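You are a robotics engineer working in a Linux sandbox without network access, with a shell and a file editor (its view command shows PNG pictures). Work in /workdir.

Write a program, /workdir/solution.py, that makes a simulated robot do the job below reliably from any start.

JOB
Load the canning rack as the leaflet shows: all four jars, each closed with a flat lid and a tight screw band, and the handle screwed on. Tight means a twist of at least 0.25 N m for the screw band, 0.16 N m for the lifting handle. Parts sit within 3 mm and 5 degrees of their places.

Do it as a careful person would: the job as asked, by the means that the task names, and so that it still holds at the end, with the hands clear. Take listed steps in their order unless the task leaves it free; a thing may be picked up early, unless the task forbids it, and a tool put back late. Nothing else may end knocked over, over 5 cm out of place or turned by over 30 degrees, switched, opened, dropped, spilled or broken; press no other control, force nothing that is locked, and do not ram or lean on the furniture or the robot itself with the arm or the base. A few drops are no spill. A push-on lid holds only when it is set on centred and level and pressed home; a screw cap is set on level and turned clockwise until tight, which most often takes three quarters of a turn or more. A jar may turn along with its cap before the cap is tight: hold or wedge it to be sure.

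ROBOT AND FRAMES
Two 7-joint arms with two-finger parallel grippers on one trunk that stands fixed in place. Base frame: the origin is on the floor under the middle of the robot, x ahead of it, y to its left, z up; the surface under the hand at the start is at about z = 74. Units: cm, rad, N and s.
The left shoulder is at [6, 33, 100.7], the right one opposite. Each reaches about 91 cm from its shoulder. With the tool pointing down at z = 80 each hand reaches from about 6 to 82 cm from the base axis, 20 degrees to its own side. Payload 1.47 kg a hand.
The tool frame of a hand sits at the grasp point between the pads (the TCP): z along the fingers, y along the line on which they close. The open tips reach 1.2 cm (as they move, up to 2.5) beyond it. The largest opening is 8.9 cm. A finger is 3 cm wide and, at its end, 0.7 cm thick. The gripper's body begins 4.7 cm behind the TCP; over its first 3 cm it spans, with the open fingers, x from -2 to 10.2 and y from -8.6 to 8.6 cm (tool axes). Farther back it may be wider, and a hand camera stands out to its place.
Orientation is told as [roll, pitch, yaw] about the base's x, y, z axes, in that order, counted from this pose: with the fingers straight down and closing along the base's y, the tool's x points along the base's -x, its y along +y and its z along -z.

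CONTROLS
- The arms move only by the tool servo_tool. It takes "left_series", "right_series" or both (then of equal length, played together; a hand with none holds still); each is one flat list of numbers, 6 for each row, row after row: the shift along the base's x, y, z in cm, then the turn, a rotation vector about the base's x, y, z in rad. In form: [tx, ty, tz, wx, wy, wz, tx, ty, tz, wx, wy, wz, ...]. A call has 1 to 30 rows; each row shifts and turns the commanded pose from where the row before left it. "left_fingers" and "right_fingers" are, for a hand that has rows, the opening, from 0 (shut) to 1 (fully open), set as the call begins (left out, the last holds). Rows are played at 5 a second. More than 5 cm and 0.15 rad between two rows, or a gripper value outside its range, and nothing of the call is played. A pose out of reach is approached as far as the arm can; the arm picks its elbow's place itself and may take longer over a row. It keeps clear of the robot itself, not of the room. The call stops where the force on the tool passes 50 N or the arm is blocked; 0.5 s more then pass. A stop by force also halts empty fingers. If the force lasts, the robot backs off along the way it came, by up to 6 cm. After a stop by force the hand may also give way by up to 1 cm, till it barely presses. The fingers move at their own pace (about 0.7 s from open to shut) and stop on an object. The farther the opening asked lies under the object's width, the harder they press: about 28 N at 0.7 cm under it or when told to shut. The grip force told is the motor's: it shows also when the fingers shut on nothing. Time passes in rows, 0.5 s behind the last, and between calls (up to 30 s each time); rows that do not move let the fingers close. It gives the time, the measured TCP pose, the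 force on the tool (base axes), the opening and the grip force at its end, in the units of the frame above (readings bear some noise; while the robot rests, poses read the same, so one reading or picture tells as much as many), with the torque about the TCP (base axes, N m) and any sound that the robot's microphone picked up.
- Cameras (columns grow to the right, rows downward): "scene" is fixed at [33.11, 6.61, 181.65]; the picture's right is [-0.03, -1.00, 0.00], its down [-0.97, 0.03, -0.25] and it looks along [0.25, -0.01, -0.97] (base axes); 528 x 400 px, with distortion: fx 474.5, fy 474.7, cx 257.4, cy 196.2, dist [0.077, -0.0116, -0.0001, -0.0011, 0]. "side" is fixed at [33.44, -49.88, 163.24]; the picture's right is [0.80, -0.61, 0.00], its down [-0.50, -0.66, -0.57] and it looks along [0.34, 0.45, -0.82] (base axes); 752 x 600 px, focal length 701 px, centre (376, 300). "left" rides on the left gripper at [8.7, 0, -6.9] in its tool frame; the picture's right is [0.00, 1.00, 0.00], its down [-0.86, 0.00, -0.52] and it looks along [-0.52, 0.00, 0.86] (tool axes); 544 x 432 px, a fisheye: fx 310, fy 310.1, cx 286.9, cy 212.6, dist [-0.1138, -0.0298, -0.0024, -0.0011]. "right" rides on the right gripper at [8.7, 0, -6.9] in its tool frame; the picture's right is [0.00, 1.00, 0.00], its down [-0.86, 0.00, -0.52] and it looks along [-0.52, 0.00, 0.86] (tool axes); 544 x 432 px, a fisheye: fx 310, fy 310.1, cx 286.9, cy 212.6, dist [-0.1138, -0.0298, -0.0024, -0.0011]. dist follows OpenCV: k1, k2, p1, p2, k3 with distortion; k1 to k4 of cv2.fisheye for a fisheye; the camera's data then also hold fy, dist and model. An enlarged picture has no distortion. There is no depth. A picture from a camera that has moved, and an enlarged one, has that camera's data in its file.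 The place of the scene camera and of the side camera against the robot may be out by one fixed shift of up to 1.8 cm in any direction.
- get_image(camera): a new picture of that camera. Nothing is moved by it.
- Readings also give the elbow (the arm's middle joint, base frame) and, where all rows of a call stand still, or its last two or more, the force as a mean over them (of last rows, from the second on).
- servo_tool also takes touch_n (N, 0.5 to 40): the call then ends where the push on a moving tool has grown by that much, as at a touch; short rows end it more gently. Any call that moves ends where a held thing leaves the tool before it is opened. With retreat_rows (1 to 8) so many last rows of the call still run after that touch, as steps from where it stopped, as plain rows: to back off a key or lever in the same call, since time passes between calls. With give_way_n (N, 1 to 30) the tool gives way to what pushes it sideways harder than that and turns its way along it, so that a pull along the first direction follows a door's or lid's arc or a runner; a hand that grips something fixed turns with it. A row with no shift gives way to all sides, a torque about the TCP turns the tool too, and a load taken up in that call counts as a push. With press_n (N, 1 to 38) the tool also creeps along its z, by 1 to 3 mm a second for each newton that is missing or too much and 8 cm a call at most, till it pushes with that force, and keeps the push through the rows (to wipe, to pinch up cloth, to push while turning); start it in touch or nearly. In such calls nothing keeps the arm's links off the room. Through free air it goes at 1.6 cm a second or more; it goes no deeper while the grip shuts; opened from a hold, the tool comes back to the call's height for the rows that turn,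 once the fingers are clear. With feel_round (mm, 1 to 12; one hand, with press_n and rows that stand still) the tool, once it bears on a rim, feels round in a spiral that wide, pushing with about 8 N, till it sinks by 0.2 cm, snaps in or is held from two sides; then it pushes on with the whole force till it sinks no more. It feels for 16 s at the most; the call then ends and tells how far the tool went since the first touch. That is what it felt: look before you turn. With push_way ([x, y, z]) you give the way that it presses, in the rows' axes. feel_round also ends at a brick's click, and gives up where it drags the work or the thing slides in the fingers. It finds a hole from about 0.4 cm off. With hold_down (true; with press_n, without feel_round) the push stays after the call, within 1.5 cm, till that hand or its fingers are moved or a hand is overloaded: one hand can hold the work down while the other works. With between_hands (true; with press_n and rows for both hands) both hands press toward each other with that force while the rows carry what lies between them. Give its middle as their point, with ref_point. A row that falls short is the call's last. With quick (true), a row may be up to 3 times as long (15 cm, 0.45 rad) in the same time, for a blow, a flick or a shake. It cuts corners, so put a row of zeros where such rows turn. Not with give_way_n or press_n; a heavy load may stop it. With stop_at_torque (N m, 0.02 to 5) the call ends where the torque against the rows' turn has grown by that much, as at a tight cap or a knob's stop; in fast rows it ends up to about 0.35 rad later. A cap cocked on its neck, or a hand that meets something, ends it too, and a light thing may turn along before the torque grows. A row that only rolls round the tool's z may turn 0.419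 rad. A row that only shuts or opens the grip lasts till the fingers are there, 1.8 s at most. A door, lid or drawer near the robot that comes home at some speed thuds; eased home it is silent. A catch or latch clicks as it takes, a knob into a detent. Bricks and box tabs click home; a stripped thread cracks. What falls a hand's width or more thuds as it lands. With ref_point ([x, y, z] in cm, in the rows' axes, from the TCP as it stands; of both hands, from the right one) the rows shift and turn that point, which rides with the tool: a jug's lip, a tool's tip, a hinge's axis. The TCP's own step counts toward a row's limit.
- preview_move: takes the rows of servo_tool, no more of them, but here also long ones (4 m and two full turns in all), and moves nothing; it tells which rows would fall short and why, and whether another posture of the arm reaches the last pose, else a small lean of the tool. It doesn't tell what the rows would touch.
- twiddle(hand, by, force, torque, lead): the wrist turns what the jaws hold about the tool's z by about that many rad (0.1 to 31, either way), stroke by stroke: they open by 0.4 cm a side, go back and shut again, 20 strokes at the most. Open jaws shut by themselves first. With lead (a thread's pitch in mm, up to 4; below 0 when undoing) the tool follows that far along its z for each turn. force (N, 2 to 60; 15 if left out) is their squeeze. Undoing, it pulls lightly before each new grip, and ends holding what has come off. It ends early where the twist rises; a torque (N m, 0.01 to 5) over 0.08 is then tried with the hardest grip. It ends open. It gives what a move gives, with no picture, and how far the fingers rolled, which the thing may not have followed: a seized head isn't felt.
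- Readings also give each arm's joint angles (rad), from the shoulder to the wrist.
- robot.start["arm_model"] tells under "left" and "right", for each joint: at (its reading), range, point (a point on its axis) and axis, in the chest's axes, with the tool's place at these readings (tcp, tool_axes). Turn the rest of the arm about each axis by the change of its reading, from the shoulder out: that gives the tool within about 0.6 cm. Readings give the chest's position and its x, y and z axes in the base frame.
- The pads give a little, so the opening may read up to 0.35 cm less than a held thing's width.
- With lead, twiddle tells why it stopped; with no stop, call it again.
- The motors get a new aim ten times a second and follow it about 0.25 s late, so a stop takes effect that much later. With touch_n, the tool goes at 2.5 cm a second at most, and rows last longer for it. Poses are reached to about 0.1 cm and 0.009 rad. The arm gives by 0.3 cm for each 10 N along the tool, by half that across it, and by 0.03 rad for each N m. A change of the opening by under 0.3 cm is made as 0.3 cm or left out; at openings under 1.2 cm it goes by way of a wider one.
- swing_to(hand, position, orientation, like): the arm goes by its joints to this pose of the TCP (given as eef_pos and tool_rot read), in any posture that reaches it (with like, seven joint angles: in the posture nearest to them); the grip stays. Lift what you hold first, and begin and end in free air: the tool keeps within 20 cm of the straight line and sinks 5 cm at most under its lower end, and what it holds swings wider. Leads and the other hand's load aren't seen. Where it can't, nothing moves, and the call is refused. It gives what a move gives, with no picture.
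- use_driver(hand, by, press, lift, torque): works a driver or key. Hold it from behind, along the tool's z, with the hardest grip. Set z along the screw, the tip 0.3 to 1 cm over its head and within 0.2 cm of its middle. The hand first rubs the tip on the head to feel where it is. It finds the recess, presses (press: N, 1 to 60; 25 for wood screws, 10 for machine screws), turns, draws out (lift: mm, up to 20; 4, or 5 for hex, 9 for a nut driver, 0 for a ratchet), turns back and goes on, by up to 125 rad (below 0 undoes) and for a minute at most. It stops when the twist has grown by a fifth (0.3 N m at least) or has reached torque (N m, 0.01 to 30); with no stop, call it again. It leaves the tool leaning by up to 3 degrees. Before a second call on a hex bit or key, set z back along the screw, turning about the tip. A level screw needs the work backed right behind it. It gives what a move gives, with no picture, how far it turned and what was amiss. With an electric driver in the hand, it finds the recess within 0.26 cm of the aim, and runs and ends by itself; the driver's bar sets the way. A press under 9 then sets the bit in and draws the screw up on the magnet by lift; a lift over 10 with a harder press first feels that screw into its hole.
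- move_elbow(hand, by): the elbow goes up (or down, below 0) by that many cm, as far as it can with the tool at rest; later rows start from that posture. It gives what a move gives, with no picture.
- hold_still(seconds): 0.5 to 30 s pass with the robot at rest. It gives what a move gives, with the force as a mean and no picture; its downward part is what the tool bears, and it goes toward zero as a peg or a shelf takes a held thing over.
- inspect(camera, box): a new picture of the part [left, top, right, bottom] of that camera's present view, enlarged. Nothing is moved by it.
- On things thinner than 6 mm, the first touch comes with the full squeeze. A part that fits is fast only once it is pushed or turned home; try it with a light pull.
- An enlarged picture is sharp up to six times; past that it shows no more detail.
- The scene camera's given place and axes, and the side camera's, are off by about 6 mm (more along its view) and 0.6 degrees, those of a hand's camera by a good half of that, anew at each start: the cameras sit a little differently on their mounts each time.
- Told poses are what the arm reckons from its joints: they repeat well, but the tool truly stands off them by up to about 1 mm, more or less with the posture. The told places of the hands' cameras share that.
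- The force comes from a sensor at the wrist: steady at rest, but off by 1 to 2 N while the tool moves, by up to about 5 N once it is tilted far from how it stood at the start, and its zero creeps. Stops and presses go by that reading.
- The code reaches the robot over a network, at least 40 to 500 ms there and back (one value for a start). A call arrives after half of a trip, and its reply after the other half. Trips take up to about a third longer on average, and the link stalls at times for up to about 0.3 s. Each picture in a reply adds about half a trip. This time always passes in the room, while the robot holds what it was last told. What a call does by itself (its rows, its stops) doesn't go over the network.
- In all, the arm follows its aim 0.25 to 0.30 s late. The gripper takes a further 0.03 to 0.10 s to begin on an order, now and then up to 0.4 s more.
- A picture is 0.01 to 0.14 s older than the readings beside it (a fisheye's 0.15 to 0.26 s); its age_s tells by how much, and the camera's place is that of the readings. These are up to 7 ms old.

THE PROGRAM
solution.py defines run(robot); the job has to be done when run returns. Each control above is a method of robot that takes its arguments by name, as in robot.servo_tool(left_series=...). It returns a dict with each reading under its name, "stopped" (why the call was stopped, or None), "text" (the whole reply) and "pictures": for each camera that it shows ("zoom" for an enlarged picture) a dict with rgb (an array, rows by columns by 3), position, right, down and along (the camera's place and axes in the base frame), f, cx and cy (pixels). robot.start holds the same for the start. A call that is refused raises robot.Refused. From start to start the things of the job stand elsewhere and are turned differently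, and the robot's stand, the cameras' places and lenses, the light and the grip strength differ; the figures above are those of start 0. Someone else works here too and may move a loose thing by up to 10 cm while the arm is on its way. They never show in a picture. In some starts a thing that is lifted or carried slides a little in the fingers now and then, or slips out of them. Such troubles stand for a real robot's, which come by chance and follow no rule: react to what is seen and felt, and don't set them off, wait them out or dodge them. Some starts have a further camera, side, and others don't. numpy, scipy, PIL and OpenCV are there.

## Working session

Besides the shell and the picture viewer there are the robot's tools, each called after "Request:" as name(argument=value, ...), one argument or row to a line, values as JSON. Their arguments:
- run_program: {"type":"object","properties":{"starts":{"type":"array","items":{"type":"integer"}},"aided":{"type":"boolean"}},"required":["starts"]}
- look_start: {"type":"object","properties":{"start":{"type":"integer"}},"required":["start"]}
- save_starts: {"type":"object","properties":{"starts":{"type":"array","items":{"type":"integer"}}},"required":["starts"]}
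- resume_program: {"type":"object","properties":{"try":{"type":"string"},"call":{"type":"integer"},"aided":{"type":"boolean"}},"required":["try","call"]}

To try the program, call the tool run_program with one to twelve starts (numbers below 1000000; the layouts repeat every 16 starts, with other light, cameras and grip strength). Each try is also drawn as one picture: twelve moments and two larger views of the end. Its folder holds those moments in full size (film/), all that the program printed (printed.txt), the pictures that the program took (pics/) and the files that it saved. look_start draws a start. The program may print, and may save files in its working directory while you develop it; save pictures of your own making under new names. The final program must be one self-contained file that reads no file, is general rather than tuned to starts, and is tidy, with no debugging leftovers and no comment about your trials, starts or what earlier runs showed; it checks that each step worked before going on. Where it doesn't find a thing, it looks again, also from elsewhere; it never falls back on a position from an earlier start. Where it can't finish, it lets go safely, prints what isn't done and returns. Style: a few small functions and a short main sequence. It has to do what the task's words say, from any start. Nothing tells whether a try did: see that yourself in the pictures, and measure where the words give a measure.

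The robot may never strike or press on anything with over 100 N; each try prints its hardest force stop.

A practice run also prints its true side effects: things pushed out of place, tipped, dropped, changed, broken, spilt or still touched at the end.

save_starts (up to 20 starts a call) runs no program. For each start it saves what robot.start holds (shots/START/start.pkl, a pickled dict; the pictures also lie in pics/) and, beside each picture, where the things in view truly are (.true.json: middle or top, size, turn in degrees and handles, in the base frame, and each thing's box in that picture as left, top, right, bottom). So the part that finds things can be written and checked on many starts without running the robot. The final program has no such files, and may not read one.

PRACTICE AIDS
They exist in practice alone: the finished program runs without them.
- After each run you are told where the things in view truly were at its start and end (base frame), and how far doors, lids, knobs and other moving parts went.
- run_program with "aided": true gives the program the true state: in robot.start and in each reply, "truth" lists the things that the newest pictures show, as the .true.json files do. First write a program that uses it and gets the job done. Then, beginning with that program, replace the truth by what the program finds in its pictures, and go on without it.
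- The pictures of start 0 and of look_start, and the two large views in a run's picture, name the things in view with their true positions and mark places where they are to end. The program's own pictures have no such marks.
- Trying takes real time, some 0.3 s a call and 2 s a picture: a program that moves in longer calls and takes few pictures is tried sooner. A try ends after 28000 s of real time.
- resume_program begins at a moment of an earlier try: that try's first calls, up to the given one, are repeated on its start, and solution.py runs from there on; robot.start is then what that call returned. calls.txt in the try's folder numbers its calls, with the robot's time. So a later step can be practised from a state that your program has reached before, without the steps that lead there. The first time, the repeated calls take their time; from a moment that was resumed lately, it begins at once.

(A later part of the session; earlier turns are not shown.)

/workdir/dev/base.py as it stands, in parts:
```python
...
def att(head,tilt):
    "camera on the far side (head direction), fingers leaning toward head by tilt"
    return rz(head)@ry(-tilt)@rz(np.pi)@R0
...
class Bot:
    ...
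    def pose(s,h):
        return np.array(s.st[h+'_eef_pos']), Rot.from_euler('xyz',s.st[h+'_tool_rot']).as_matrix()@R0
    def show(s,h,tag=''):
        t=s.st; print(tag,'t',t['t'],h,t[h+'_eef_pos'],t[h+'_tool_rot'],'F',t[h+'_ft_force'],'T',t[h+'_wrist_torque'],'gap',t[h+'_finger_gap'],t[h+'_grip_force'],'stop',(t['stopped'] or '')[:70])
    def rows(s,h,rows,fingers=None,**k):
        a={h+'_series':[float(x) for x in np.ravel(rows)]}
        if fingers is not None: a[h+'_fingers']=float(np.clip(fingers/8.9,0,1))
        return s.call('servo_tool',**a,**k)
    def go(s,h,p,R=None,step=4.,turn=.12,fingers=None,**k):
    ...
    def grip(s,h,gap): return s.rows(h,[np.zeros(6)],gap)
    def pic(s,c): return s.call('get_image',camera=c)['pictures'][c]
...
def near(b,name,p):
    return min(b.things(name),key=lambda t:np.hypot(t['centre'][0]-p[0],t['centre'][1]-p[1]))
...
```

```bash
cd /workdir; d=$(ls -d runs/* | tail -1); cat $d/printed.txt | cut -c1-200 | head -38; cat $d/calls.txt | tail -30|head -12
```

```text
jar held t 9.1 left [66.25, 25.28, 79.17] [-0.002, 0.0, 2.538] F [-0.6, 0.3, -0.1] T [-0.02, -0.04, 0.0] gap 5.55 27.9 stop 
lifted t 11.7 left [66.32, 25.16, 89.03] [0.005, 0.002, 2.548] F [0.1, -0.1, -2.4] T [0.02, 0.03, 0.0] gap 5.55 27.4 stop 
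    canning jar [66.4, 25.2, 87.2] -177.0 1 [83.8, 90.5]
    canning jar [64.0, 11.4, 81.2] -177.0 0 [77.9, 84.5]
set t 18.4 left [63.82, 11.35, 81.8] [-0.002, -0.004, 2.538] F [-0.2, -0.3, -1.9] T [0.03, -0.02, 0.0] gap 5.55 27.8 stop stopped in row 9 (left hand): the force on the tool changed by as much
    canning jar [64.0, 11.4, 80.0] -177.0 0 [76.6, 83.3]
    canning jar [63.7, 11.3, 78.2] -169.0 0 [74.9, 81.5]
lid held t 27.3 left [52.0, 16.88, 77.97] [0.005, -0.003, -3.14] F [-0.1, -0.2, 0.1] T [0.04, -0.02, 0.0] gap 4.53 17.8 stop 
    flat lid [52.0, 17.0, 76.2] -90.0 1 [76.0, 76.4]
    flat lid [52.0, 17.1, 87.3] -90.0 1 [87.1, 87.5]
    flat lid [63.7, 11.3, 82.8] -90.0 1 [82.5, 83.0]
set t 35.3 left [63.73, 11.18, 83.72] [-0.002, 0.003, 3.138] F [-0.4, 0.4, 0.2] T [0.01, -0.02, 0.0] gap 4.53 17.5 stop stopped in row 10 (left hand): the force on the tool changed by as muc
    flat lid [63.8, 11.3, 82.0] -90.0 1 [81.7, 82.2]
    flat lid [63.8, 11.3, 81.5] -90.0 0 [81.3, 81.7]
    canning jar [63.7, 11.3, 78.2] -169.0 0 [74.9, 81.5]
band held t 45.8 left [42.15, -3.74, 76.53] [0.005, 0.0, 2.639] F [0.2, 0.0, 0.1] T [0.01, 0.03, -0.01] gap 5.28 27.9 stop 
    screw band [42.1, -3.6, 74.7] 97.0 0 [74.0, 75.4]
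    screw band [41.9, -3.6, 87.2] 97.0 0 [86.5, 88.0]
    screw band [63.6, 11.1, 83.0] -177.0 1 [82.2, 83.7]
set t 55.5 left [63.67, 11.11, 84.02] [0.002, -0.004, -2.142] F [-0.1, -0.1, 0.5] T [0.01, -0.03, -0.01] gap 5.28 27.5 stop stopped in row 9 (left hand): the force on the tool changed by as much
    screw band [63.6, 11.1, 82.2] -177.0 4 [81.3, 83.2]
    flat lid [63.8, 11.3, 81.5] -91.0 0 [81.3, 81.7]
turn0 t 57.6 left [63.8, 11.22, 83.61] [0.005, 0.0, -2.438] F [-0.5, 1.6, 6.2] T [-0.06, 0.05, -0.01] gap 5.28 27.1 stop 
    screw band [63.7, 11.2, 81.8] 166.0 4 [80.8, 82.8]
      jar [63.7, 11.3, 78.2] -170.0 rack 105.0
turn1 t 59.3 left [63.86, 11.23, 83.5] [0.004, 0.005, -2.739] F [-0.6, 2.7, 7.3] T [-0.01, 0.11, 0.03] gap 5.28 27.6 stop 
    screw band [63.8, 11.3, 81.7] 148.0 0 [81.0, 82.4]
      jar [63.8, 11.3, 78.2] -173.0 rack 105.0
turn2 t 61.0 left [63.88, 11.2, 83.48] [0.003, 0.004, -3.039] F [1.0, 0.9, 6.7] T [0.07, -0.02, 0.03] gap 5.28 27.7 stop 
    screw band [63.8, 11.3, 81.7] 131.0 0 [81.0, 82.4]
      jar [63.8, 11.3, 78.2] -173.0 rack 105.0
turn3 t 62.7 left [63.84, 11.16, 83.46] [0.003, 0.009, 2.944] F [0.3, 0.8, 6.7] T [0.04, 0.04, 0.02] gap 5.28 27.6 stop 
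    screw band [63.8, 11.3, 81.7] 114.0 0 [80.9, 82.4]
      jar [63.8, 11.3, 78.2] -173.0 rack 105.0
turn4 t 64.4 left [63.84, 11.12, 83.44] [0.002, 0.005, 2.644] F [0.6, 0.4, 6.5] T [-0.02, -0.04, 0.03] gap 5.28 28.1 stop 
    screw band [63.8, 11.3, 81.6] 96.0 0 [80.9, 82.3]
      jar [63.8, 11.3, 78.2] -173.0 rack 105.0
turn5 t 66.1 left [63.84, 11.1, 83.41] [0.002, 0.007, 2.34] F [0.4, 0.1, 7.4] T [0.0, 0.0, 0.03] gap 5.28 27.5 stop 
38 51.4 s servo_tool
39 52.6 s servo_tool
40 52.8 s get_image
41 55.5 s servo_tool
42 55.7 s get_image
43 56.0 s get_image
44 57.6 s servo_tool
45 57.8 s get_image
46 59.3 s servo_tool
47 59.5 s get_image
48 61.0 s servo_tool
49 61.2 s get_image
```

```bash
cd /workdir; cat > dev/e7.py <<'E'
def run(robot):
    b=Bot(robot); h='left'; K=np.array([63.8,11.3])
    for F in (8,20,30,38):
        p,R=b.pose(h)
        b.grip(h,6.5); b.go(h,[63.78,11.17,83.2],att(0.9,0)); b.grip(h,0); b.show(h,'regrip')
        for i in range(7):
            r=b.rows(h,[[0,0,0,0,0,-.06]]*4,press_n=F); b.show(h,f'F{F} turn{i}'); b.pic(h); t=near(b,'canning jar',K);u=near(b,'screw band',K); print('      band',u['centre'],u['yaw'],u['foot_top_z'],'jar',t['centre'],t['yaw'],'rel',(u['yaw']-t['yaw'])%360,'rack',near(b,'canning rack',K)['yaw'])
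    print(r['text'])
E
cat dev/base.py dev/e7.py > solution.py
```

```text
(no output)
```

Request:
resume_program(
  try="008_start0",
  call=67,
  aided=true,
)

```text
start 0: the program ran to its end; ended at 132 s after 68 calls; force stops 0; side effects: cn band2 is still touched; picture: runs/009_start0/film.png
truly, at the start (base frame, cm): canning rack middle [69.5, 8.1, 75.4], turned 105.0 degrees; canning jar middle [70.3, 33.3, 77.3], turned -16.0 degrees; flat lid middle [52.0, 17.0, 76.2], turned -90.0 degrees; canning jar middle [66.4, 25.3, 77.3], turned -177.0 degrees; flat lid middle [52.0, 9.0, 76.2], turned -90.0 degrees; canning jar middle [79.8, 46.5, 77.3], turned 151.0 degrees; flat lid middle [52.0, 1.0, 76.2], turned -90.0 degrees; canning jar middle [86.8, 34.0, 77.3], turned 166.0 degrees; flat lid middle [52.0, -7.0, 76.2], turned -90.0 degrees; screw band middle [61.1, -14.5, 74.7], turned -176.0 degrees; screw band middle [80.7, -21.1, 74.7], turned -177.0 degrees; screw band middle [42.1, -3.6, 74.7], turned 98.0 degrees; screw band middle [51.7, -17.6, 74.7], turned 9.0 degrees; lifting handle middle [63.0, -36.6, 75.7], turned 157.0 degrees; lid stand middle [52.0, 5.0, 75.0], turned -90.0 degrees
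truly, at the end (base frame, cm): canning rack middle [69.3, 7.9, 75.4], turned 106.0 degrees; canning jar middle [70.3, 33.3, 77.3], turned -16.0 degrees; flat lid middle [63.7, 11.2, 81.5], turned -110.0 degrees; canning jar middle [63.6, 11.2, 78.2], turned 175.0 degrees; flat lid middle [52.0, 9.0, 76.2], turned -90.0 degrees; canning jar middle [79.8, 46.5, 77.3], turned 151.0 degrees; flat lid middle [52.0, 1.0, 76.2], turned -90.0 degrees; canning jar middle [86.8, 34.0, 77.3], turned 166.0 degrees; flat lid middle [52.0, -7.0, 76.2], turned -90.0 degrees; screw band middle [61.1, -14.5, 74.7], turned -176.0 degrees; screw band middle [80.7, -21.1, 74.7], turned -177.0 degrees; screw band middle [63.6, 11.2, 81.5], turned -34.0 degrees; screw band middle [51.7, -17.6, 74.7], turned 9.0 degrees; lifting handle middle [63.0, -36.6, 75.7], turned 157.0 degrees; lid stand middle [52.0, 5.0, 75.0], turned -90.0 degrees; leaflet middle [96.5, -2.3, 87.3], turned -88.0 degrees
] [-0.007, -0.002, -0.911] F [-0.3, 0.0, -0.2] T [-0.01, -0.03, -0.01] gap 5.33 27.6 stop 
      band [63.6, 11.2, 81.5] -34.0 [80.8, 82.2] jar [63.6, 11.2, 78.2] 175.0 rel 151.0 rack 106.0
F38 turn1 t 125.2 left [63.68, 11.19, 82.85] [-0.007, -0.002, -0.911] F [-0.3, 0.0, -0.2] T [-0.02, -0.02, -0.01] gap 5.33 27.4 stop 
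      band [63.6, 11.2, 81.5] -34.0 [80.8, 82.2] jar [63.6, 11.2, 78.2] 175.0 rel 151.0 rack 106.0
F38 turn2 t 126.5 left [63.68, 11.19, 82.85] [-0.007, -0.002, -0.911] F [-0.1, 0.0, 0.0] T [-0.01, -0.01, -0.01] gap 5.33 27.3 stop 
      band [63.6, 11.2, 81.5] -34.0 [80.8, 82.2] jar [63.6, 11.2, 78.2] 175.0 rel 151.0 rack 106.0
F38 turn3 t 127.8 left [63.68, 11.19, 82.85] [-0.007, -0.002, -0.911] F [-0.1, 0.1, -0.1] T [-0.01, -0.01, -0.01] gap 5.33 27.6 stop 
      band [63.6, 11.2, 81.5] -34.0 [80.8, 82.2] jar [63.6, 11.2, 78.2] 175.0 rel 151.0 rack 106.0
F38 turn4 t 129.1 left [63.68, 11.19, 82.85] [-0.007, -0.002, -0.911] F [-0.2, 0.0, 0.0] T [-0.01, -0.03, -0.01] gap 5.33 27.7 stop 
      band [63.6, 11.2, 81.5] -34.0 [80.8, 82.2] jar [63.6, 11.2, 78.2] 175.0 rel 151.0 rack 106.0
F38 turn5 t 130.3 left [63.68, 11.19, 82.85] [-0.007, -0.002, -0.911] F [-0.2, -0.2, -0.1] T [0.02, -0.03, -0.01] gap 5.33 27.1 stop 
      band [63.6, 11.2, 81.5] -34.0 [80.8, 82.2] jar [63.6, 11.2, 78.2] 175.0 rel 151.0 rack 106.0
F38 turn6 t 131.6 left [63.68, 11.19, 82.85] [-0.007, -0.002, -0.911] F [-0.2, 0.0, 0.0] T [-0.01, -0.02, -0.01] gap 5.33 27.3 stop 
      band [63.6, 11.2, 81.5] -34.0 [80.8, 82.2] jar [63.6, 11.2, 78.2] 175.0 rel 151.0 rack 106.0
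t: 131.6
left_eef_pos: [63.68, 11.19, 82.85]
left_tool_rot: [-0.007, -0.002, -0.911]
left_ft_force: [-0.2, 0.0, 0.0]
left_wrist_torque: [-0.01, -0.02, -0.01]
left_finger_gap: 5.33
left_grip_force: 27.3
left_joint angles: [-0.471, 1.536, 1.71, 1.454, -1.545, 1.712, -3.065]
left_elbow: [34.4, 41.7, 102.5]
left hand out of reach, approached as far as the arm can: row 1 (row 1: joint 7 at its end (1 is at the shoulder); short by 0.0 cm and 0.052 rad)
right_eef_pos: [36.98, -12.86, 108.38]
right_tool_rot: [0.002, -0.002, 0.002]
right_ft_force: [0.1, 0.0, 0.1]
right_wrist_torque: [0.0, 0.03, -0.01]
right_finger_gap: 8.88
right_grip_force: 0.1
right_joint angles: [1.054, -0.403, -0.38, 2.07, -0.147, 1.449, -2.423]
right_elbow: [4.19, -40.09, 129.59]
left joints allow a turn about the tool's z of: [0.0, -6.109]
chest position: [0.01, 0.0, 100.69]
chest axes: [[1.0, 0.0, 0.0], [0.0, 1.0, 0.0], [0.0, 0.0, 1.0]]
```

```bash
cd /workdir; d=$(ls -d runs/* | tail -1); cat $d/printed.txt | cut -c1-200 | head -60
```

```text
regrip t 83.6 left [63.63, 11.11, 82.87] [0.0, 0.002, -0.906] F [-0.8, -0.6, 2.2] T [0.03, -0.05, 0.0] gap 5.35 27.7 stop 
F8 turn0 t 84.5 left [63.63, 11.14, 82.86] [-0.002, 0.0, -0.907] F [-0.5, -2.0, 2.4] T [-0.05, -0.07, -0.03] gap 5.35 27.8 stop 
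      band [63.6, 11.2, 81.6] -29.0 [80.8, 82.4] jar [63.5, 11.2, 78.3] -180.0 rel 151.0 rack 106.0
F8 turn1 t 85.9 left [63.62, 11.15, 82.85] [-0.002, 0.001, -0.907] F [-0.6, -2.1, 2.7] T [-0.03, -0.06, -0.02] gap 5.35 27.5 stop 
      band [63.5, 11.2, 81.6] -29.0 [80.8, 82.4] jar [63.5, 11.2, 78.3] -180.0 rel 151.0 rack 106.0
F8 turn2 t 87.2 left [63.62, 11.15, 82.85] [-0.002, 0.001, -0.907] F [-0.6, -2.0, 2.8] T [-0.05, -0.05, -0.02] gap 5.35 27.8 stop 
      band [63.5, 11.2, 81.6] -29.0 [80.8, 82.4] jar [63.5, 11.2, 78.3] -180.0 rel 151.0 rack 106.0
F8 turn3 t 88.5 left [63.62, 11.15, 82.85] [-0.002, 0.001, -0.907] F [-0.6, -2.0, 2.8] T [-0.02, -0.06, -0.02] gap 5.35 28.1 stop 
      band [63.5, 11.2, 81.6] -29.0 [80.8, 82.4] jar [63.5, 11.2, 78.3] -180.0 rel 151.0 rack 106.0
F8 turn4 t 89.8 left [63.62, 11.15, 82.85] [-0.002, 0.001, -0.907] F [-0.7, -2.0, 2.7] T [-0.03, -0.06, -0.01] gap 5.35 27.5 stop 
      band [63.5, 11.2, 81.6] -29.0 [80.8, 82.4] jar [63.5, 11.2, 78.3] -180.0 rel 151.0 rack 106.0
F8 turn5 t 91.0 left [63.62, 11.15, 82.85] [-0.002, 0.001, -0.907] F [-0.6, -2.0, 2.6] T [-0.03, -0.03, -0.01] gap 5.35 27.2 stop 
      band [63.5, 11.2, 81.6] -29.0 [80.8, 82.4] jar [63.5, 11.2, 78.3] -180.0 rel 151.0 rack 106.0
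F8 turn6 t 92.3 left [63.62, 11.15, 82.85] [-0.002, 0.002, -0.906] F [-0.7, -2.0, 2.8] T [-0.02, -0.05, -0.01] gap 5.35 27.6 stop 
      band [63.5, 11.2, 81.6] -29.0 [80.8, 82.4] jar [63.5, 11.2, 78.3] -180.0 rel 151.0 rack 106.0
regrip t 96.4 left [63.65, 11.16, 82.89] [-0.004, -0.002, -0.909] F [-0.9, -2.2, 0.1] T [-0.08, -0.01, -0.03] gap 5.35 27.9 stop 
F20 turn0 t 97.4 left [63.69, 11.17, 82.88] [-0.005, 0.0, -0.909] F [-1.9, -2.3, 1.6] T [-0.03, 0.09, 0.0] gap 5.35 27.7 stop 
      band [63.6, 11.3, 81.5] -28.0 [80.8, 82.3] jar [63.5, 11.2, 78.2] -180.0 rel 152.0 rack 106.0
F20 turn1 t 98.6 left [63.69, 11.17, 82.88] [-0.005, 0.0, -0.909] F [-2.0, -2.1, 1.5] T [-0.05, 0.08, 0.0] gap 5.35 27.3 stop 
      band [63.6, 11.3, 81.5] -28.0 [80.8, 82.3] jar [63.5, 11.2, 78.2] -180.0 rel 152.0 rack 106.0
F20 turn2 t 100.0 left [63.69, 11.17, 82.88] [-0.005, 0.0, -0.909] F [-2.0, -2.3, 1.7] T [-0.02, 0.07, 0.0] gap 5.35 27.4 stop 
      band [63.6, 11.3, 81.5] -28.0 [80.8, 82.3] jar [63.5, 11.2, 78.2] -180.0 rel 152.0 rack 106.0
F20 turn3 t 101.2 left [63.69, 11.17, 82.88] [-0.005, 0.0, -0.909] F [-2.0, -2.4, 1.5] T [-0.01, 0.07, 0.0] gap 5.35 27.7 stop 
      band [63.6, 11.3, 81.5] -28.0 [80.8, 82.3] jar [63.5, 11.2, 78.2] -180.0 rel 152.0 rack 106.0
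F20 turn4 t 102.6 left [63.69, 11.17, 82.88] [-0.005, 0.0, -0.909] F [-2.0, -2.3, 1.4] T [-0.01, 0.06, -0.01] gap 5.35 27.6 stop 
      band [63.6, 11.3, 81.5] -28.0 [80.8, 82.3] jar [63.5, 11.2, 78.2] -180.0 rel 152.0 rack 106.0
F20 turn5 t 103.9 left [63.69, 11.17, 82.88] [-0.005, 0.0, -0.909] F [-1.9, -2.3, 1.6] T [-0.02, 0.07, 0.0] gap 5.35 27.9 stop 
      band [63.6, 11.3, 81.5] -28.0 [80.8, 82.3] jar [63.6, 11.2, 78.2] -180.0 rel 152.0 rack 106.0
F20 turn6 t 105.2 left [63.7, 11.17, 82.88] [-0.005, 0.0, -0.909] F [-1.8, -2.2, 1.5] T [-0.03, 0.07, -0.01] gap 5.35 28.2 stop 
      band [63.6, 11.3, 81.5] -28.0 [80.8, 82.3] jar [63.6, 11.2, 78.2] -180.0 rel 152.0 rack 106.0
regrip t 109.3 left [63.66, 11.23, 82.83] [-0.005, -0.003, -0.911] F [-0.9, -2.3, 2.4] T [-0.08, -0.02, -0.03] gap 5.35 27.8 stop 
F30 turn0 t 110.3 left [63.66, 11.23, 82.83] [-0.005, -0.003, -0.911] F [-0.9, -2.3, 2.5] T [-0.08, -0.01, -0.03] gap 5.35 27.6 stop 
      band [63.6, 11.3, 81.5] -32.0 [80.8, 82.2] jar [63.6, 11.3, 78.2] 177.0 rel 151.0 rack 106.0
F30 turn1 t 111.6 left [63.66, 11.23, 82.83] [-0.005, -0.003, -0.911] F [-0.9, -2.3, 2.5] T [-0.07, -0.01, -0.04] gap 5.35 27.5 stop 
      band [63.6, 11.3, 81.5] -32.0 [80.8, 82.2] jar [63.6, 11.3, 78.2] 177.0 rel 151.0 rack 106.0
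F30 turn2 t 112.9 left [63.66, 11.23, 82.83] [-0.005, -0.002, -0.911] F [-1.1, -2.3, 2.4] T [-0.07, -0.03, -0.04] gap 5.35 28.1 stop 
      band [63.6, 11.3, 81.5] -32.0 [80.8, 82.2] jar [63.6, 11.3, 78.2] 177.0 rel 151.0 rack 106.0
F30 turn3 t 114.2 left [63.66, 11.24, 82.83] [-0.005, -0.002, -0.911] F [-1.0, -2.3, 2.5] T [-0.07, 0.0, -0.03] gap 5.35 27.6 stop 
      band [63.6, 11.3, 81.5] -32.0 [80.8, 82.2] jar [63.6, 11.3, 78.2] 177.0 rel 151.0 rack 106.0
F30 turn4 t 115.5 left [63.66, 11.24, 82.83] [-0.005, -0.002, -0.911] F [-0.9, -2.2, 2.6] T [-0.07, 0.0, -0.03] gap 5.35 27.5 stop 
      band [63.6, 11.3, 81.5] -32.0 [80.8, 82.2] jar [63.6, 11.3, 78.2] 177.0 rel 151.0 rack 106.0
F30 turn5 t 116.8 left [63.66, 11.24, 82.83] [-0.005, -0.002, -0.911] F [-1.0, -2.2, 2.4] T [-0.06, -0.01, -0.04] gap 5.35 28.1 stop 
      band [63.6, 11.3, 81.5] -32.0 [80.8, 82.2] jar [63.6, 11.3, 78.2] 177.0 rel 151.0 rack 106.0
F30 turn6 t 118.0 left [63.69, 11.21, 82.83] [-0.007, 0.0, -0.909] F [-2.7, -1.2, 3.0] T [-0.04, 0.01, 0.0] gap 5.35 27.8 stop 
      band [63.6, 11.3, 81.5] -32.0 [80.8, 82.2] jar [63.6, 11.3, 78.2] 177.0 rel 151.0 rack 106.0
regrip t 122.7 left [63.68, 11.19, 82.85] [-0.007, -0.002, -0.911] F [-0.2, 0.0, 0.0] T [-0.03, 0.0, -0.01] gap 5.33 27.3 stop 
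F38 turn0 t 123.6 left [63.68, 11.19, 82.85] [-0.007, -0.002, -0.911] F [-0.3, 0.0, -0.2] T [-0.01, -0.03, -0.01] gap 5.33 27.6 stop 
      band [63.6, 11.2, 81.5] -34.0 [80.8, 82.2] jar [63.6, 11.2, 78.2] 175.0 rel 151.0 rack 106.0
F38 turn1 t 125.2 left [63.68, 11.19, 82.85] [-0.007, -0.002, -0.911] F [-0.3, 0.0, -0.2] T [-0.02, -0.02, -0.01] gap 5.33 27.4 stop 
      band [63.6, 11.2, 81.5] -34.0 [80.8, 82.2] jar [63.6, 11.2, 78.2] 175.0 rel 151.0 rack 106.0
F38 turn2 t 126.5 left [63.68, 11.19, 82.85] [-0.007, -0.002, -0.911] F [-0.1, 0.0, 0.0] T [-0.01, -0.01, -0.01] gap 5.33 27.3 stop 
      band [63.6, 11.2, 81.5] -34.0 [80.8, 82.2] jar [63.6, 11.2, 78.2] 175.0 rel 151.0 rack 106.0
F38 turn3 t 127.8 left [63.68, 11.19, 82.85] [-0.007, -0.002, -0.911] F [-0.1, 0.1, -0.1] T [-0.01, -0.01, -0.01] gap 5.33 27.6 stop 
      band [63.6, 11.2, 81.5] -34.0 [80.8, 82.2] jar [63.6, 11.2, 78.2] 175.0 rel 151.0 rack 106.0
F38 turn4 t 129.1 left [63.68, 11.19, 82.85] [-0.007, -0.002, -0.911] F [-0.2, 0.0, 0.0] T [-0.01, -0.03, -0.01] gap 5.33 27.7 stop 
      band [63.6, 11.2, 81.5] -34.0 [80.8, 82.2] jar [63.6, 11.2, 78.2] 175.0 rel 151.0 rack 106.0
F38 turn5 t 130.3 left [63.68, 11.19, 82.85] [-0.007, -0.002, -0.911] F [-0.2, -0.2, -0.1] T [0.02, -0.03, -0.01] gap 5.33 27.1 stop 
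      band [63.6, 11.2, 81.5] -34.0 [80.8, 82.2] jar [63.6, 11.2, 78.2] 175.0 rel 151.0 rack 106.0
F38 turn6 t 131.6 left [63.68, 11.19, 82.85] [-0.007, -0.002, -0.911] F [-0.2, 0.0, 0.0] T [-0.01, -0.02, -0.01] gap 5.33 27.3 stop 
      band [63.6, 11.2, 81.5] -34.0 [80.8, 82.2] jar [63.6, 11.2, 78.2] 175.0 rel 151.0 rack 106.0
```

```bash
cd /workdir; cat > dev/e7.py <<'E'
def run(robot):
    b=Bot(robot); h='left'; K=np.array([63.8,11.3])
    for F in (8,20,30,38):
        p,R=b.pose(h)
        b.grip(h,6.5); b.go(h,[63.78,11.17,83.3],att(-1.2,0)); b.go(h,[63.78,11.17,83.2],att(0.3,0)); b.grip(h,0); b.show(h,'regrip')
        for i in range(6):
            r=b.rows(h,[[0,0,0,0,0,-.06]]*4,press_n=F); b.show(h,f'F{F} turn{i}'); b.pic(h); t=near(b,'canning jar',K);u=near(b,'screw band',K); print('      band',u['centre'],u['yaw'],u['foot_top_z'],'jar',t['centre'],t['yaw'],'rel',(u['yaw']-t['yaw'])%360,'rack',near(b,'canning rack',K)['yaw'])
    print(r['text'])
E
cat dev/base.py dev/e7.py > solution.py
```

```text
(no output)
```

Request:
resume_program(
  try="008_start0",
  call=67,
  aided=true,
)

```text
start 0: the program ran to its end; ended at 156 s after 64 calls; force stops 0; side effects: cn jar1 is still touched; cn band2 is still touched; picture: runs/010_start0/film.png
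truly, at the start (base frame, cm): canning rack middle [69.5, 8.1, 75.4], turned 105.0 degrees; canning jar middle [70.3, 33.3, 77.3], turned -16.0 degrees; flat lid middle [52.0, 17.0, 76.2], turned -90.0 degrees; canning jar middle [66.4, 25.3, 77.3], turned -177.0 degrees; flat lid middle [52.0, 9.0, 76.2], turned -90.0 degrees; canning jar middle [79.8, 46.5, 77.3], turned 151.0 degrees; flat lid middle [52.0, 1.0, 76.2], turned -90.0 degrees; canning jar middle [86.8, 34.0, 77.3], turned 166.0 degrees; flat lid middle [52.0, -7.0, 76.2], turned -90.0 degrees; screw band middle [61.1, -14.5, 74.7], turned -176.0 degrees; screw band middle [80.7, -21.1, 74.7], turned -177.0 degrees; screw band middle [42.1, -3.6, 74.7], turned 98.0 degrees; screw band middle [51.7, -17.6, 74.7], turned 9.0 degrees; lifting handle middle [63.0, -36.6, 75.7], turned 157.0 degrees; lid stand middle [52.0, 5.0, 75.0], turned -90.0 degrees
truly, at the end (base frame, cm): canning rack middle [69.7, 7.8, 75.4], turned 104.0 degrees; canning jar middle [70.3, 33.3, 77.3], turned -16.0 degrees; flat lid middle [64.1, 11.2, 81.5], turned 117.0 degrees; canning jar middle [64.2, 11.2, 78.2], turned 42.0 degrees; flat lid middle [52.0, 9.0, 76.2], turned -90.0 degrees; canning jar middle [79.8, 46.5, 77.3], turned 151.0 degrees; flat lid middle [52.0, 1.0, 76.2], turned -90.0 degrees; canning jar middle [86.8, 34.0, 77.3], turned 166.0 degrees; flat lid middle [52.0, -7.0, 76.2], turned -90.0 degrees; screw band middle [61.1, -14.5, 74.7], turned -176.0 degrees; screw band middle [80.7, -21.1, 74.7], turned -177.0 degrees; screw band middle [64.2, 11.2, 81.3], turned -8.0 degrees; screw band middle [51.7, -17.6, 74.7], turned 9.0 degrees; lifting handle middle [63.0, -36.6, 75.7], turned 157.0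 degrees; lid stand middle [52.0, 5.0, 75.0], turned -90.0 degrees; leaflet middle [96.5, -2.3, 87.3], turned -88.0 degrees
ck 105.0
F30 turn5 t 136.2 left [64.08, 10.99, 81.9] [-0.005, 0.005, 2.014] F [-7.6, 4.0, 29.6] T [-0.1, 0.47, 0.2] gap 5.28 25.2 stop 
      band [64.0, 11.3, 81.3] 82.0 [80.6, 82.0] jar [64.0, 11.3, 78.2] 114.0 rel 328.0 rack 104.0
regrip t 144.8 left [63.81, 11.17, 83.17] [0.004, -0.004, -2.836] F [-0.2, 0.3, 2.4] T [0.0, 0.02, -0.01] gap 5.35 28.1 stop 
F38 turn0 t 146.4 left [64.13, 11.13, 81.96] [0.0, 0.01, -3.074] F [-3.1, 2.4, 17.6] T [0.18, 0.13, 0.11] gap 5.25 25.2 stop 
      band [64.0, 11.3, 81.3] 60.0 [80.6, 82.0] jar [64.0, 11.3, 78.2] 110.0 rel 310.0 rack 104.0
F38 turn1 t 148.3 left [64.24, 11.1, 81.91] [-0.002, 0.014, 2.978] F [-13.2, 7.4, 38.2] T [0.17, 0.28, 0.29] gap 5.25 26.1 stop 
      band [64.2, 11.3, 81.3] 47.0 [80.6, 82.0] jar [64.1, 11.3, 78.2] 97.0 rel 310.0 rack 104.0
F38 turn2 t 150.2 left [64.27, 11.06, 81.91] [-0.002, 0.017, 2.735] F [-11.2, 6.2, 38.7] T [0.22, 0.24, 0.18] gap 5.25 25.8 stop 
      band [64.2, 11.2, 81.3] 33.0 [80.6, 82.0] jar [64.2, 11.2, 78.2] 83.0 rel 310.0 rack 104.0
F38 turn3 t 152.1 left [64.23, 11.04, 81.9] [-0.003, 0.014, 2.497] F [-13.5, 7.7, 39.8] T [0.01, 0.35, 0.3] gap 5.25 25.3 stop 
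      band [64.2, 11.2, 81.3] 20.0 [80.6, 82.0] jar [64.1, 11.2, 78.2] 70.0 rel 310.0 rack 104.0
F38 turn4 t 154.0 left [64.26, 11.02, 81.9] [-0.003, 0.009, 2.258] F [-11.2, 6.1, 39.3] T [0.01, 0.36, 0.35] gap 5.25 26.1 stop 
      band [64.2, 11.2, 81.3] 6.0 [80.6, 82.0] jar [64.2, 11.2, 78.2] 56.0 rel 310.0 rack 104.0
F38 turn5 t 155.9 left [64.19, 10.98, 81.9] [-0.005, 0.007, 2.012] F [-10.8, 5.8, 38.3] T [-0.03, 0.54, 0.25] gap 5.25 25.7 stop 
      band [64.2, 11.2, 81.3] -8.0 [80.6, 82.0] jar [64.2, 11.2, 78.2] 42.0 rel 310.0 rack 104.0
t: 155.9
left_eef_pos: [64.19, 10.98, 81.9]
left_tool_rot: [-0.005, 0.007, 2.012]
left_ft_force: [-10.8, 5.8, 38.3]
left_wrist_torque: [-0.03, 0.54, 0.25]
left_finger_gap: 5.25
left_grip_force: 25.7
left_joint angles: [-0.14, 0.794, 0.675, 1.508, -0.546, 1.026, -0.457]
left_elbow: [30.0, 33.1, 118.29]
right_eef_pos: [36.88, -12.85, 108.42]
right_tool_rot: [0.002, -0.002, 0.002]
right_ft_force: [0.1, -0.1, 0.0]
right_wrist_torque: [0.0, 0.03, -0.01]
right_finger_gap: 8.88
right_grip_force: 0.1
right_joint angles: [1.054, -0.403, -0.38, 2.07, -0.147, 1.449, -2.423]
right_elbow: [4.19, -40.09, 129.59]
left joints allow a turn about the tool's z of: [2.793, -4.189]
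chest position: [-0.11, 0.01, 100.71]
chest axes: [[1.0, 0.0001, 0.0011], [-0.0001, 1.0, 0.0], [-0.0011, 0.0, 1.0]]
```

```bash
cd /workdir; d=$(ls -d runs/* | tail -1); cat $d/printed.txt | cut -c1-200 | head -40
```

```text
regrip t 86.4 left [63.81, 11.15, 83.25] [0.002, 0.0, -2.841] F [-0.3, 0.4, -0.1] T [-0.05, -0.04, 0.0] gap 5.35 28.1 stop 
F8 turn0 t 88.0 left [63.86, 11.2, 83.23] [0.004, 0.004, -3.077] F [-4.5, 3.5, 8.0] T [0.03, 0.13, 0.04] gap 5.33 28.1 stop 
      band [63.9, 11.3, 81.5] -37.0 [80.8, 82.2] jar [63.9, 11.3, 78.2] -178.0 rel 141.0 rack 105.0
F8 turn1 t 89.9 left [63.85, 11.23, 83.19] [0.005, 0.005, 2.964] F [-2.8, 2.0, 7.2] T [0.01, 0.06, 0.03] gap 5.33 27.2 stop 
      band [63.9, 11.3, 81.5] -51.0 [80.8, 82.2] jar [63.9, 11.3, 78.2] -178.0 rel 127.0 rack 105.0
F8 turn2 t 91.7 left [63.85, 11.22, 83.17] [0.001, 0.007, 2.726] F [-2.9, 2.9, 7.6] T [-0.03, 0.11, 0.03] gap 5.33 27.7 stop 
      band [63.9, 11.3, 81.5] -65.0 [80.8, 82.2] jar [63.9, 11.3, 78.2] -179.0 rel 114.0 rack 105.0
F8 turn3 t 93.7 left [63.87, 11.21, 83.15] [0.0, 0.005, 2.484] F [-2.6, 2.1, 7.4] T [-0.06, 0.08, 0.04] gap 5.33 27.3 stop 
      band [63.9, 11.3, 81.5] -79.0 [80.7, 82.2] jar [63.9, 11.3, 78.2] -179.0 rel 100.0 rack 105.0
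F8 turn4 t 95.7 left [63.86, 11.21, 83.12] [0.0, 0.005, 2.241] F [-4.0, 2.3, 7.6] T [0.05, 0.12, 0.03] gap 5.33 27.4 stop 
      band [63.9, 11.3, 81.4] -92.0 [80.7, 82.1] jar [63.9, 11.3, 78.2] -180.0 rel 88.0 rack 105.0
F8 turn5 t 97.7 left [63.86, 11.21, 83.1] [-0.002, 0.003, 2.005] F [-1.8, 0.8, 7.1] T [0.03, 0.14, 0.03] gap 5.33 27.7 stop 
      band [63.9, 11.3, 81.4] -106.0 [80.7, 82.1] jar [63.9, 11.3, 78.2] 180.0 rel 74.0 rack 105.0
regrip t 105.8 left [63.72, 11.25, 83.19] [-0.004, -0.005, -2.843] F [0.0, -0.2, 0.0] T [0.03, -0.03, 0.0] gap 5.28 28.0 stop 
F20 turn0 t 107.4 left [63.94, 11.19, 82.76] [-0.005, 0.003, -3.075] F [-3.7, 2.7, 13.4] T [0.03, 0.11, 0.03] gap 5.25 27.6 stop 
      band [64.0, 11.3, 81.4] -120.0 [80.7, 82.1] jar [64.0, 11.3, 78.2] 179.0 rel 61.0 rack 105.0
F20 turn1 t 109.3 left [63.96, 11.18, 82.71] [-0.009, 0.005, 2.965] F [-6.8, 3.8, 18.9] T [0.11, 0.08, 0.04] gap 5.25 27.8 stop 
      band [64.0, 11.3, 81.4] -134.0 [80.7, 82.1] jar [64.0, 11.3, 78.2] 179.0 rel 47.0 rack 105.0
F20 turn2 t 111.2 left [63.98, 11.17, 82.62] [-0.005, 0.012, 2.724] F [-4.7, 2.8, 19.7] T [-0.03, 0.08, 0.03] gap 5.25 28.0 stop 
      band [64.0, 11.3, 81.4] -148.0 [80.7, 82.1] jar [64.0, 11.3, 78.2] 179.0 rel 33.0 rack 105.0
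F20 turn3 t 113.1 left [64.0, 11.15, 82.54] [-0.007, 0.012, 2.482] F [-5.0, 2.9, 19.8] T [0.01, 0.09, 0.04] gap 5.25 27.7 stop 
      band [64.0, 11.3, 81.4] -161.0 [80.6, 82.1] jar [64.0, 11.3, 78.2] 178.0 rel 21.0 rack 105.0
F20 turn4 t 115.0 left [64.0, 11.15, 82.47] [-0.009, 0.009, 2.244] F [-4.6, 3.5, 19.5] T [-0.03, 0.05, 0.03] gap 5.25 27.5 stop 
      band [64.0, 11.3, 81.3] -175.0 [80.6, 82.0] jar [64.0, 11.3, 78.2] 178.0 rel 7.0 rack 105.0
F20 turn5 t 117.0 left [64.0, 11.12, 82.42] [-0.012, 0.009, 2.004] F [-3.6, 2.4, 18.3] T [0.01, 0.12, 0.04] gap 5.25 27.4 stop 
      band [64.0, 11.3, 81.3] 171.0 [80.6, 82.0] jar [64.0, 11.3, 78.2] 178.0 rel 353.0 rack 105.0
regrip t 125.2 left [63.73, 11.14, 83.28] [0.002, 0.0, -2.839] F [0.1, -0.2, -0.2] T [0.02, -0.01, -0.01] gap 5.35 28.0 stop 
F30 turn0 t 126.8 left [64.03, 11.19, 82.18] [0.0, 0.007, -3.08] F [-2.2, 1.9, 15.0] T [0.05, 0.15, 0.03] gap 5.25 24.7 stop 
      band [64.0, 11.3, 81.3] 150.0 [80.6, 82.0] jar [64.0, 11.3, 78.2] 177.0 rel 333.0 rack 105.0
F30 turn1 t 128.7 left [64.16, 11.16, 81.91] [-0.003, 0.011, 2.976] F [-9.4, 5.8, 29.6] T [0.09, 0.16, 0.25] gap 5.25 25.5 stop 
      band [64.0, 11.3, 81.3] 137.0 [80.6, 82.0] jar [64.0, 11.3, 78.2] 168.0 rel 329.0 rack 105.0
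F30 turn2 t 130.6 left [64.15, 11.1, 81.93] [-0.003, 0.012, 2.731] F [-8.8, 6.2, 30.0] T [0.14, 0.22, 0.16] gap 5.25 25.7 stop 
      band [64.0, 11.3, 81.3] 123.0 [80.6, 82.0] jar [64.0, 11.3, 78.2] 154.0 rel 329.0 rack 105.0
F30 turn3 t 132.4 left [64.14, 11.06, 81.92] [-0.005, 0.01, 2.491] F [-9.9, 5.9, 31.5] T [-0.09, 0.35, 0.25] gap 5.28 25.4 stop 
      band [64.0, 11.3, 81.3] 109.0 [80.6, 82.0] jar [64.0, 11.3, 78.2] 141.0 rel 328.0 rack 105.0
F30 turn4 t 134.3 left [64.14, 11.01, 81.9] [-0.005, 0.007, 2.251] F [-8.4, 5.4, 31.2] T [-0.06, 0.43, 0.16] gap 5.28 25.7 stop 
      band [64.1, 11.3, 81.3] 95.0 [80.6, 82.0] jar [64.1, 11.3, 78.2] 127.0 rel 328.0 rack 105.0
F30 turn5 t 136.2 left [64.08, 10.99, 81.9] [-0.005, 0.005, 2.014] F [-7.6, 4.0, 29.6] T [-0.1, 0.47, 0.2] gap 5.28 25.2 stop 
      band [64.0, 11.3, 81.3] 82.0 [80.6, 82.0] jar [64.0, 11.3, 78.2] 114.0 rel 328.0 rack 104.0
regrip t 144.8 left [63.81, 11.17, 83.17] [0.004, -0.004, -2.836] F [-0.2, 0.3, 2.4] T [0.0, 0.02, -0.01] gap 5.35 28.1 stop 
```

```bash
cd /workdir; cat > dev/e8.py <<'E'
def rel(b,h,K,tag=''):
    b.pic(h); t=near(b,'canning jar',K);u=near(b,'screw band',K); s=b.st
    print(tag,'tcp',s[h+'_eef_pos'],'F',s[h+'_ft_force'],'T',s[h+'_wrist_torque'],'| band',u['centre'],u['yaw'],'jar',t['centre'][:2],t['yaw'],t['tilt'],'rel',(u['yaw']-t['yaw'])%360,'rack',near(b,'canning rack',K)['yaw'],(s['stopped'] or ''))
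def run(robot):
    b=Bot(robot); h='left'; K=np.array([63.8,11.3])
    for F in (8,8,8):
        b.grip(h,6.5); b.go(h,[63.78,11.17,83.4],att(-1.2,0)); b.go(h,[63.78,11.17,83.2],att(0.3,0)); b.grip(h,0); b.show(h,'regrip')
        for i in range(4):
            r=b.rows(h,[[0,0,0,0,0,-.125]]*4,press_n=F); rel(b,h,K,f'F{F} turn{i}')
    for F in (15,25,38):
        b.grip(h,6.5); b.go(h,[63.78,11.17,85.4],att(-1.2,0)); b.go(h,[63.78,11.17,84.7],att(0.3,0),fingers=3.8); b.grip(h,3.8)
        b.rows(h,[np.zeros(6)]*8,press_n=F); rel(b,h,K,'pressed')
        for i in range(6):
            r=b.rows(h,[[0,0,0,0,0,-.06]]*4,press_n=F); rel(b,h,K,f'top F{F} turn{i}')
        b.rows(h,[[0,0,1.5,0,0,0]])
E
cat dev/base.py dev/e8.py > solution.py
```

```text
(no output)
```

Request:
resume_program(
  try="008_start0",
  call=67,
  aided=true,
)

```text
start 0: the program ran to its end; ended at 196 s after 93 calls; force stops 0; side effects: cn band2 is still touched; picture: runs/011_start0/film.png
truly, at the start (base frame, cm): canning rack middle [69.5, 8.1, 75.4], turned 105.0 degrees; canning jar middle [70.3, 33.3, 77.3], turned -16.0 degrees; flat lid middle [52.0, 17.0, 76.2], turned -90.0 degrees; canning jar middle [66.4, 25.3, 77.3], turned -177.0 degrees; flat lid middle [52.0, 9.0, 76.2], turned -90.0 degrees; canning jar middle [79.8, 46.5, 77.3], turned 151.0 degrees; flat lid middle [52.0, 1.0, 76.2], turned -90.0 degrees; canning jar middle [86.8, 34.0, 77.3], turned 166.0 degrees; flat lid middle [52.0, -7.0, 76.2], turned -90.0 degrees; screw band middle [61.1, -14.5, 74.7], turned -176.0 degrees; screw band middle [80.7, -21.1, 74.7], turned -177.0 degrees; screw band middle [42.1, -3.6, 74.7], turned 98.0 degrees; screw band middle [51.7, -17.6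, 74.7], turned 9.0 degrees; lifting handle middle [63.0, -36.6, 75.7], turned 157.0 degrees; lid stand middle [52.0, 5.0, 75.0], turned -90.0 degrees
truly, at the end (base frame, cm): canning rack middle [69.7, 8.0, 75.4], turned 104.0 degrees; canning jar middle [70.3, 33.3, 77.3], turned -16.0 degrees; flat lid middle [63.9, 11.5, 81.5], turned 18.0 degrees; canning jar middle [63.9, 11.4, 78.2], turned -56.0 degrees; flat lid middle [52.0, 9.0, 76.2], turned -90.0 degrees; canning jar middle [79.8, 46.5, 77.3], turned 151.0 degrees; flat lid middle [52.0, 1.0, 76.2], turned -90.0 degrees; canning jar middle [86.8, 34.0, 77.3], turned 166.0 degrees; flat lid middle [52.0, -7.0, 76.2], turned -90.0 degrees; screw band middle [61.1, -14.5, 74.7], turned -176.0 degrees; screw band middle [80.7, -21.1, 74.7], turned -177.0 degrees; screw band middle [63.9, 11.4, 81.2], turned 173.0 degrees; screw band middle [51.7, -17.6, 74.7], turned 9.0 degrees; lifting handle middle [63.0, -36.6, 75.7], turned 157.0 degrees; lid stand middle [52.0, 5.0, 75.0], turned -90.0 degrees; leaflet middle [96.5, -2.3, 87.3], turned -88.0 degrees
 14.9] T [0.05, 0.22, 0.12] | band [63.9, 11.4, 81.2] -71.0 jar [63.9, 11.4] 58.0 0 rel 231.0 rack 105.0 
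top F15 turn5 tcp [63.88, 11.01, 84.33] F [-3.6, -0.4, 15.7] T [0.04, 0.3, 0.07] | band [63.9, 11.4, 81.2] -83.0 jar [63.9, 11.4] 46.0 0 rel 231.0 rack 105.0 
pressed tcp [63.94, 10.98, 84.32] F [-8.8, 3.4, 25.9] T [0.34, 0.39, 0.02] | band [63.9, 11.3, 81.2] -83.0 jar [63.9, 11.3] 46.0 0 rel 231.0 rack 105.0 
top F25 turn0 tcp [63.95, 11.0, 84.33] F [-8.6, 2.8, 24.7] T [0.27, 0.31, 0.17] | band [64.0, 11.4, 81.2] -96.0 jar [64.0, 11.4] 34.0 0 rel 230.0 rack 105.0 
top F25 turn1 tcp [64.02, 10.94, 84.34] F [-6.8, 2.3, 24.5] T [0.13, 0.29, 0.14] | band [63.9, 11.4, 81.2] -105.0 jar [63.9, 11.4] 25.0 0 rel 230.0 rack 105.0 
top F25 turn2 tcp [64.04, 10.83, 84.32] F [-5.9, 0.8, 25.2] T [0.07, 0.36, 0.14] | band [64.0, 11.4, 81.2] -116.0 jar [64.0, 11.4] 14.0 0 rel 230.0 rack 105.0 
top F25 turn3 tcp [64.07, 10.66, 84.29] F [-5.9, -0.2, 26.1] T [-0.06, 0.39, 0.21] | band [63.9, 11.4, 81.2] -124.0 jar [63.9, 11.4] 6.0 0 rel 230.0 rack 105.0 
top F25 turn4 tcp [64.02, 10.64, 84.29] F [-7.0, 0.5, 26.2] T [-0.06, 0.46, 0.14] | band [64.0, 11.4, 81.2] -137.0 jar [64.0, 11.4] -6.0 0 rel 229.0 rack 105.0 
top F25 turn5 tcp [63.97, 10.44, 84.32] F [-6.2, -2.4, 25.7] T [-0.05, 0.51, 0.2] | band [63.9, 11.4, 81.2] -142.0 jar [63.9, 11.4] -12.0 0 rel 230.0 rack 105.0 
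pressed tcp [64.13, 11.0, 84.25] F [-13.3, 4.9, 38.2] T [0.47, 0.67, 0.21] | band [64.1, 11.3, 81.2] -142.0 jar [64.0, 11.3] -12.0 0 rel 230.0 rack 105.0 
top F38 turn0 tcp [64.16, 10.96, 84.37] F [-13.2, 5.6, 39.8] T [0.27, 0.6, 0.14] | band [64.0, 11.3, 81.2] -153.0 jar [64.0, 11.3] -22.0 0 rel 229.0 rack 105.0 
top F38 turn1 tcp [64.24, 10.81, 84.16] F [-8.2, 2.9, 33.7] T [0.21, 0.29, 0.08] | band [64.1, 11.3, 81.2] -164.0 jar [64.1, 11.3] -33.0 0 rel 229.0 rack 105.0 
top F38 turn2 tcp [64.44, 10.82, 82.6] F [-0.4, -0.1, 19.8] T [-0.15, -0.28, 0.0] | band [64.0, 11.3, 81.2] -174.0 jar [64.0, 11.3] -43.0 0 rel 229.0 rack 104.0 
top F38 turn3 tcp [64.42, 11.01, 80.76] F [-0.8, 0.5, 6.7] T [-0.02, 0.02, 0.01] | band [64.0, 11.3, 81.2] -176.0 jar [64.0, 11.3] -45.0 0 rel 229.0 rack 104.0 
top F38 turn4 tcp [64.63, 10.89, 79.6] F [-5.9, 2.4, 21.9] T [-0.02, 0.03, 0.12] | band [64.1, 11.3, 81.2] 176.0 jar [64.1, 11.3] -53.0 0 rel 229.0 rack 104.0 
top F38 turn5 tcp [65.07, 10.63, 79.4] F [-6.1, 2.4, 35.2] T [-0.01, 0.15, 0.18] | band [64.1, 11.4, 81.2] 173.0 jar [64.1, 11.4] -56.0 0 rel 229.0 rack 104.0
```

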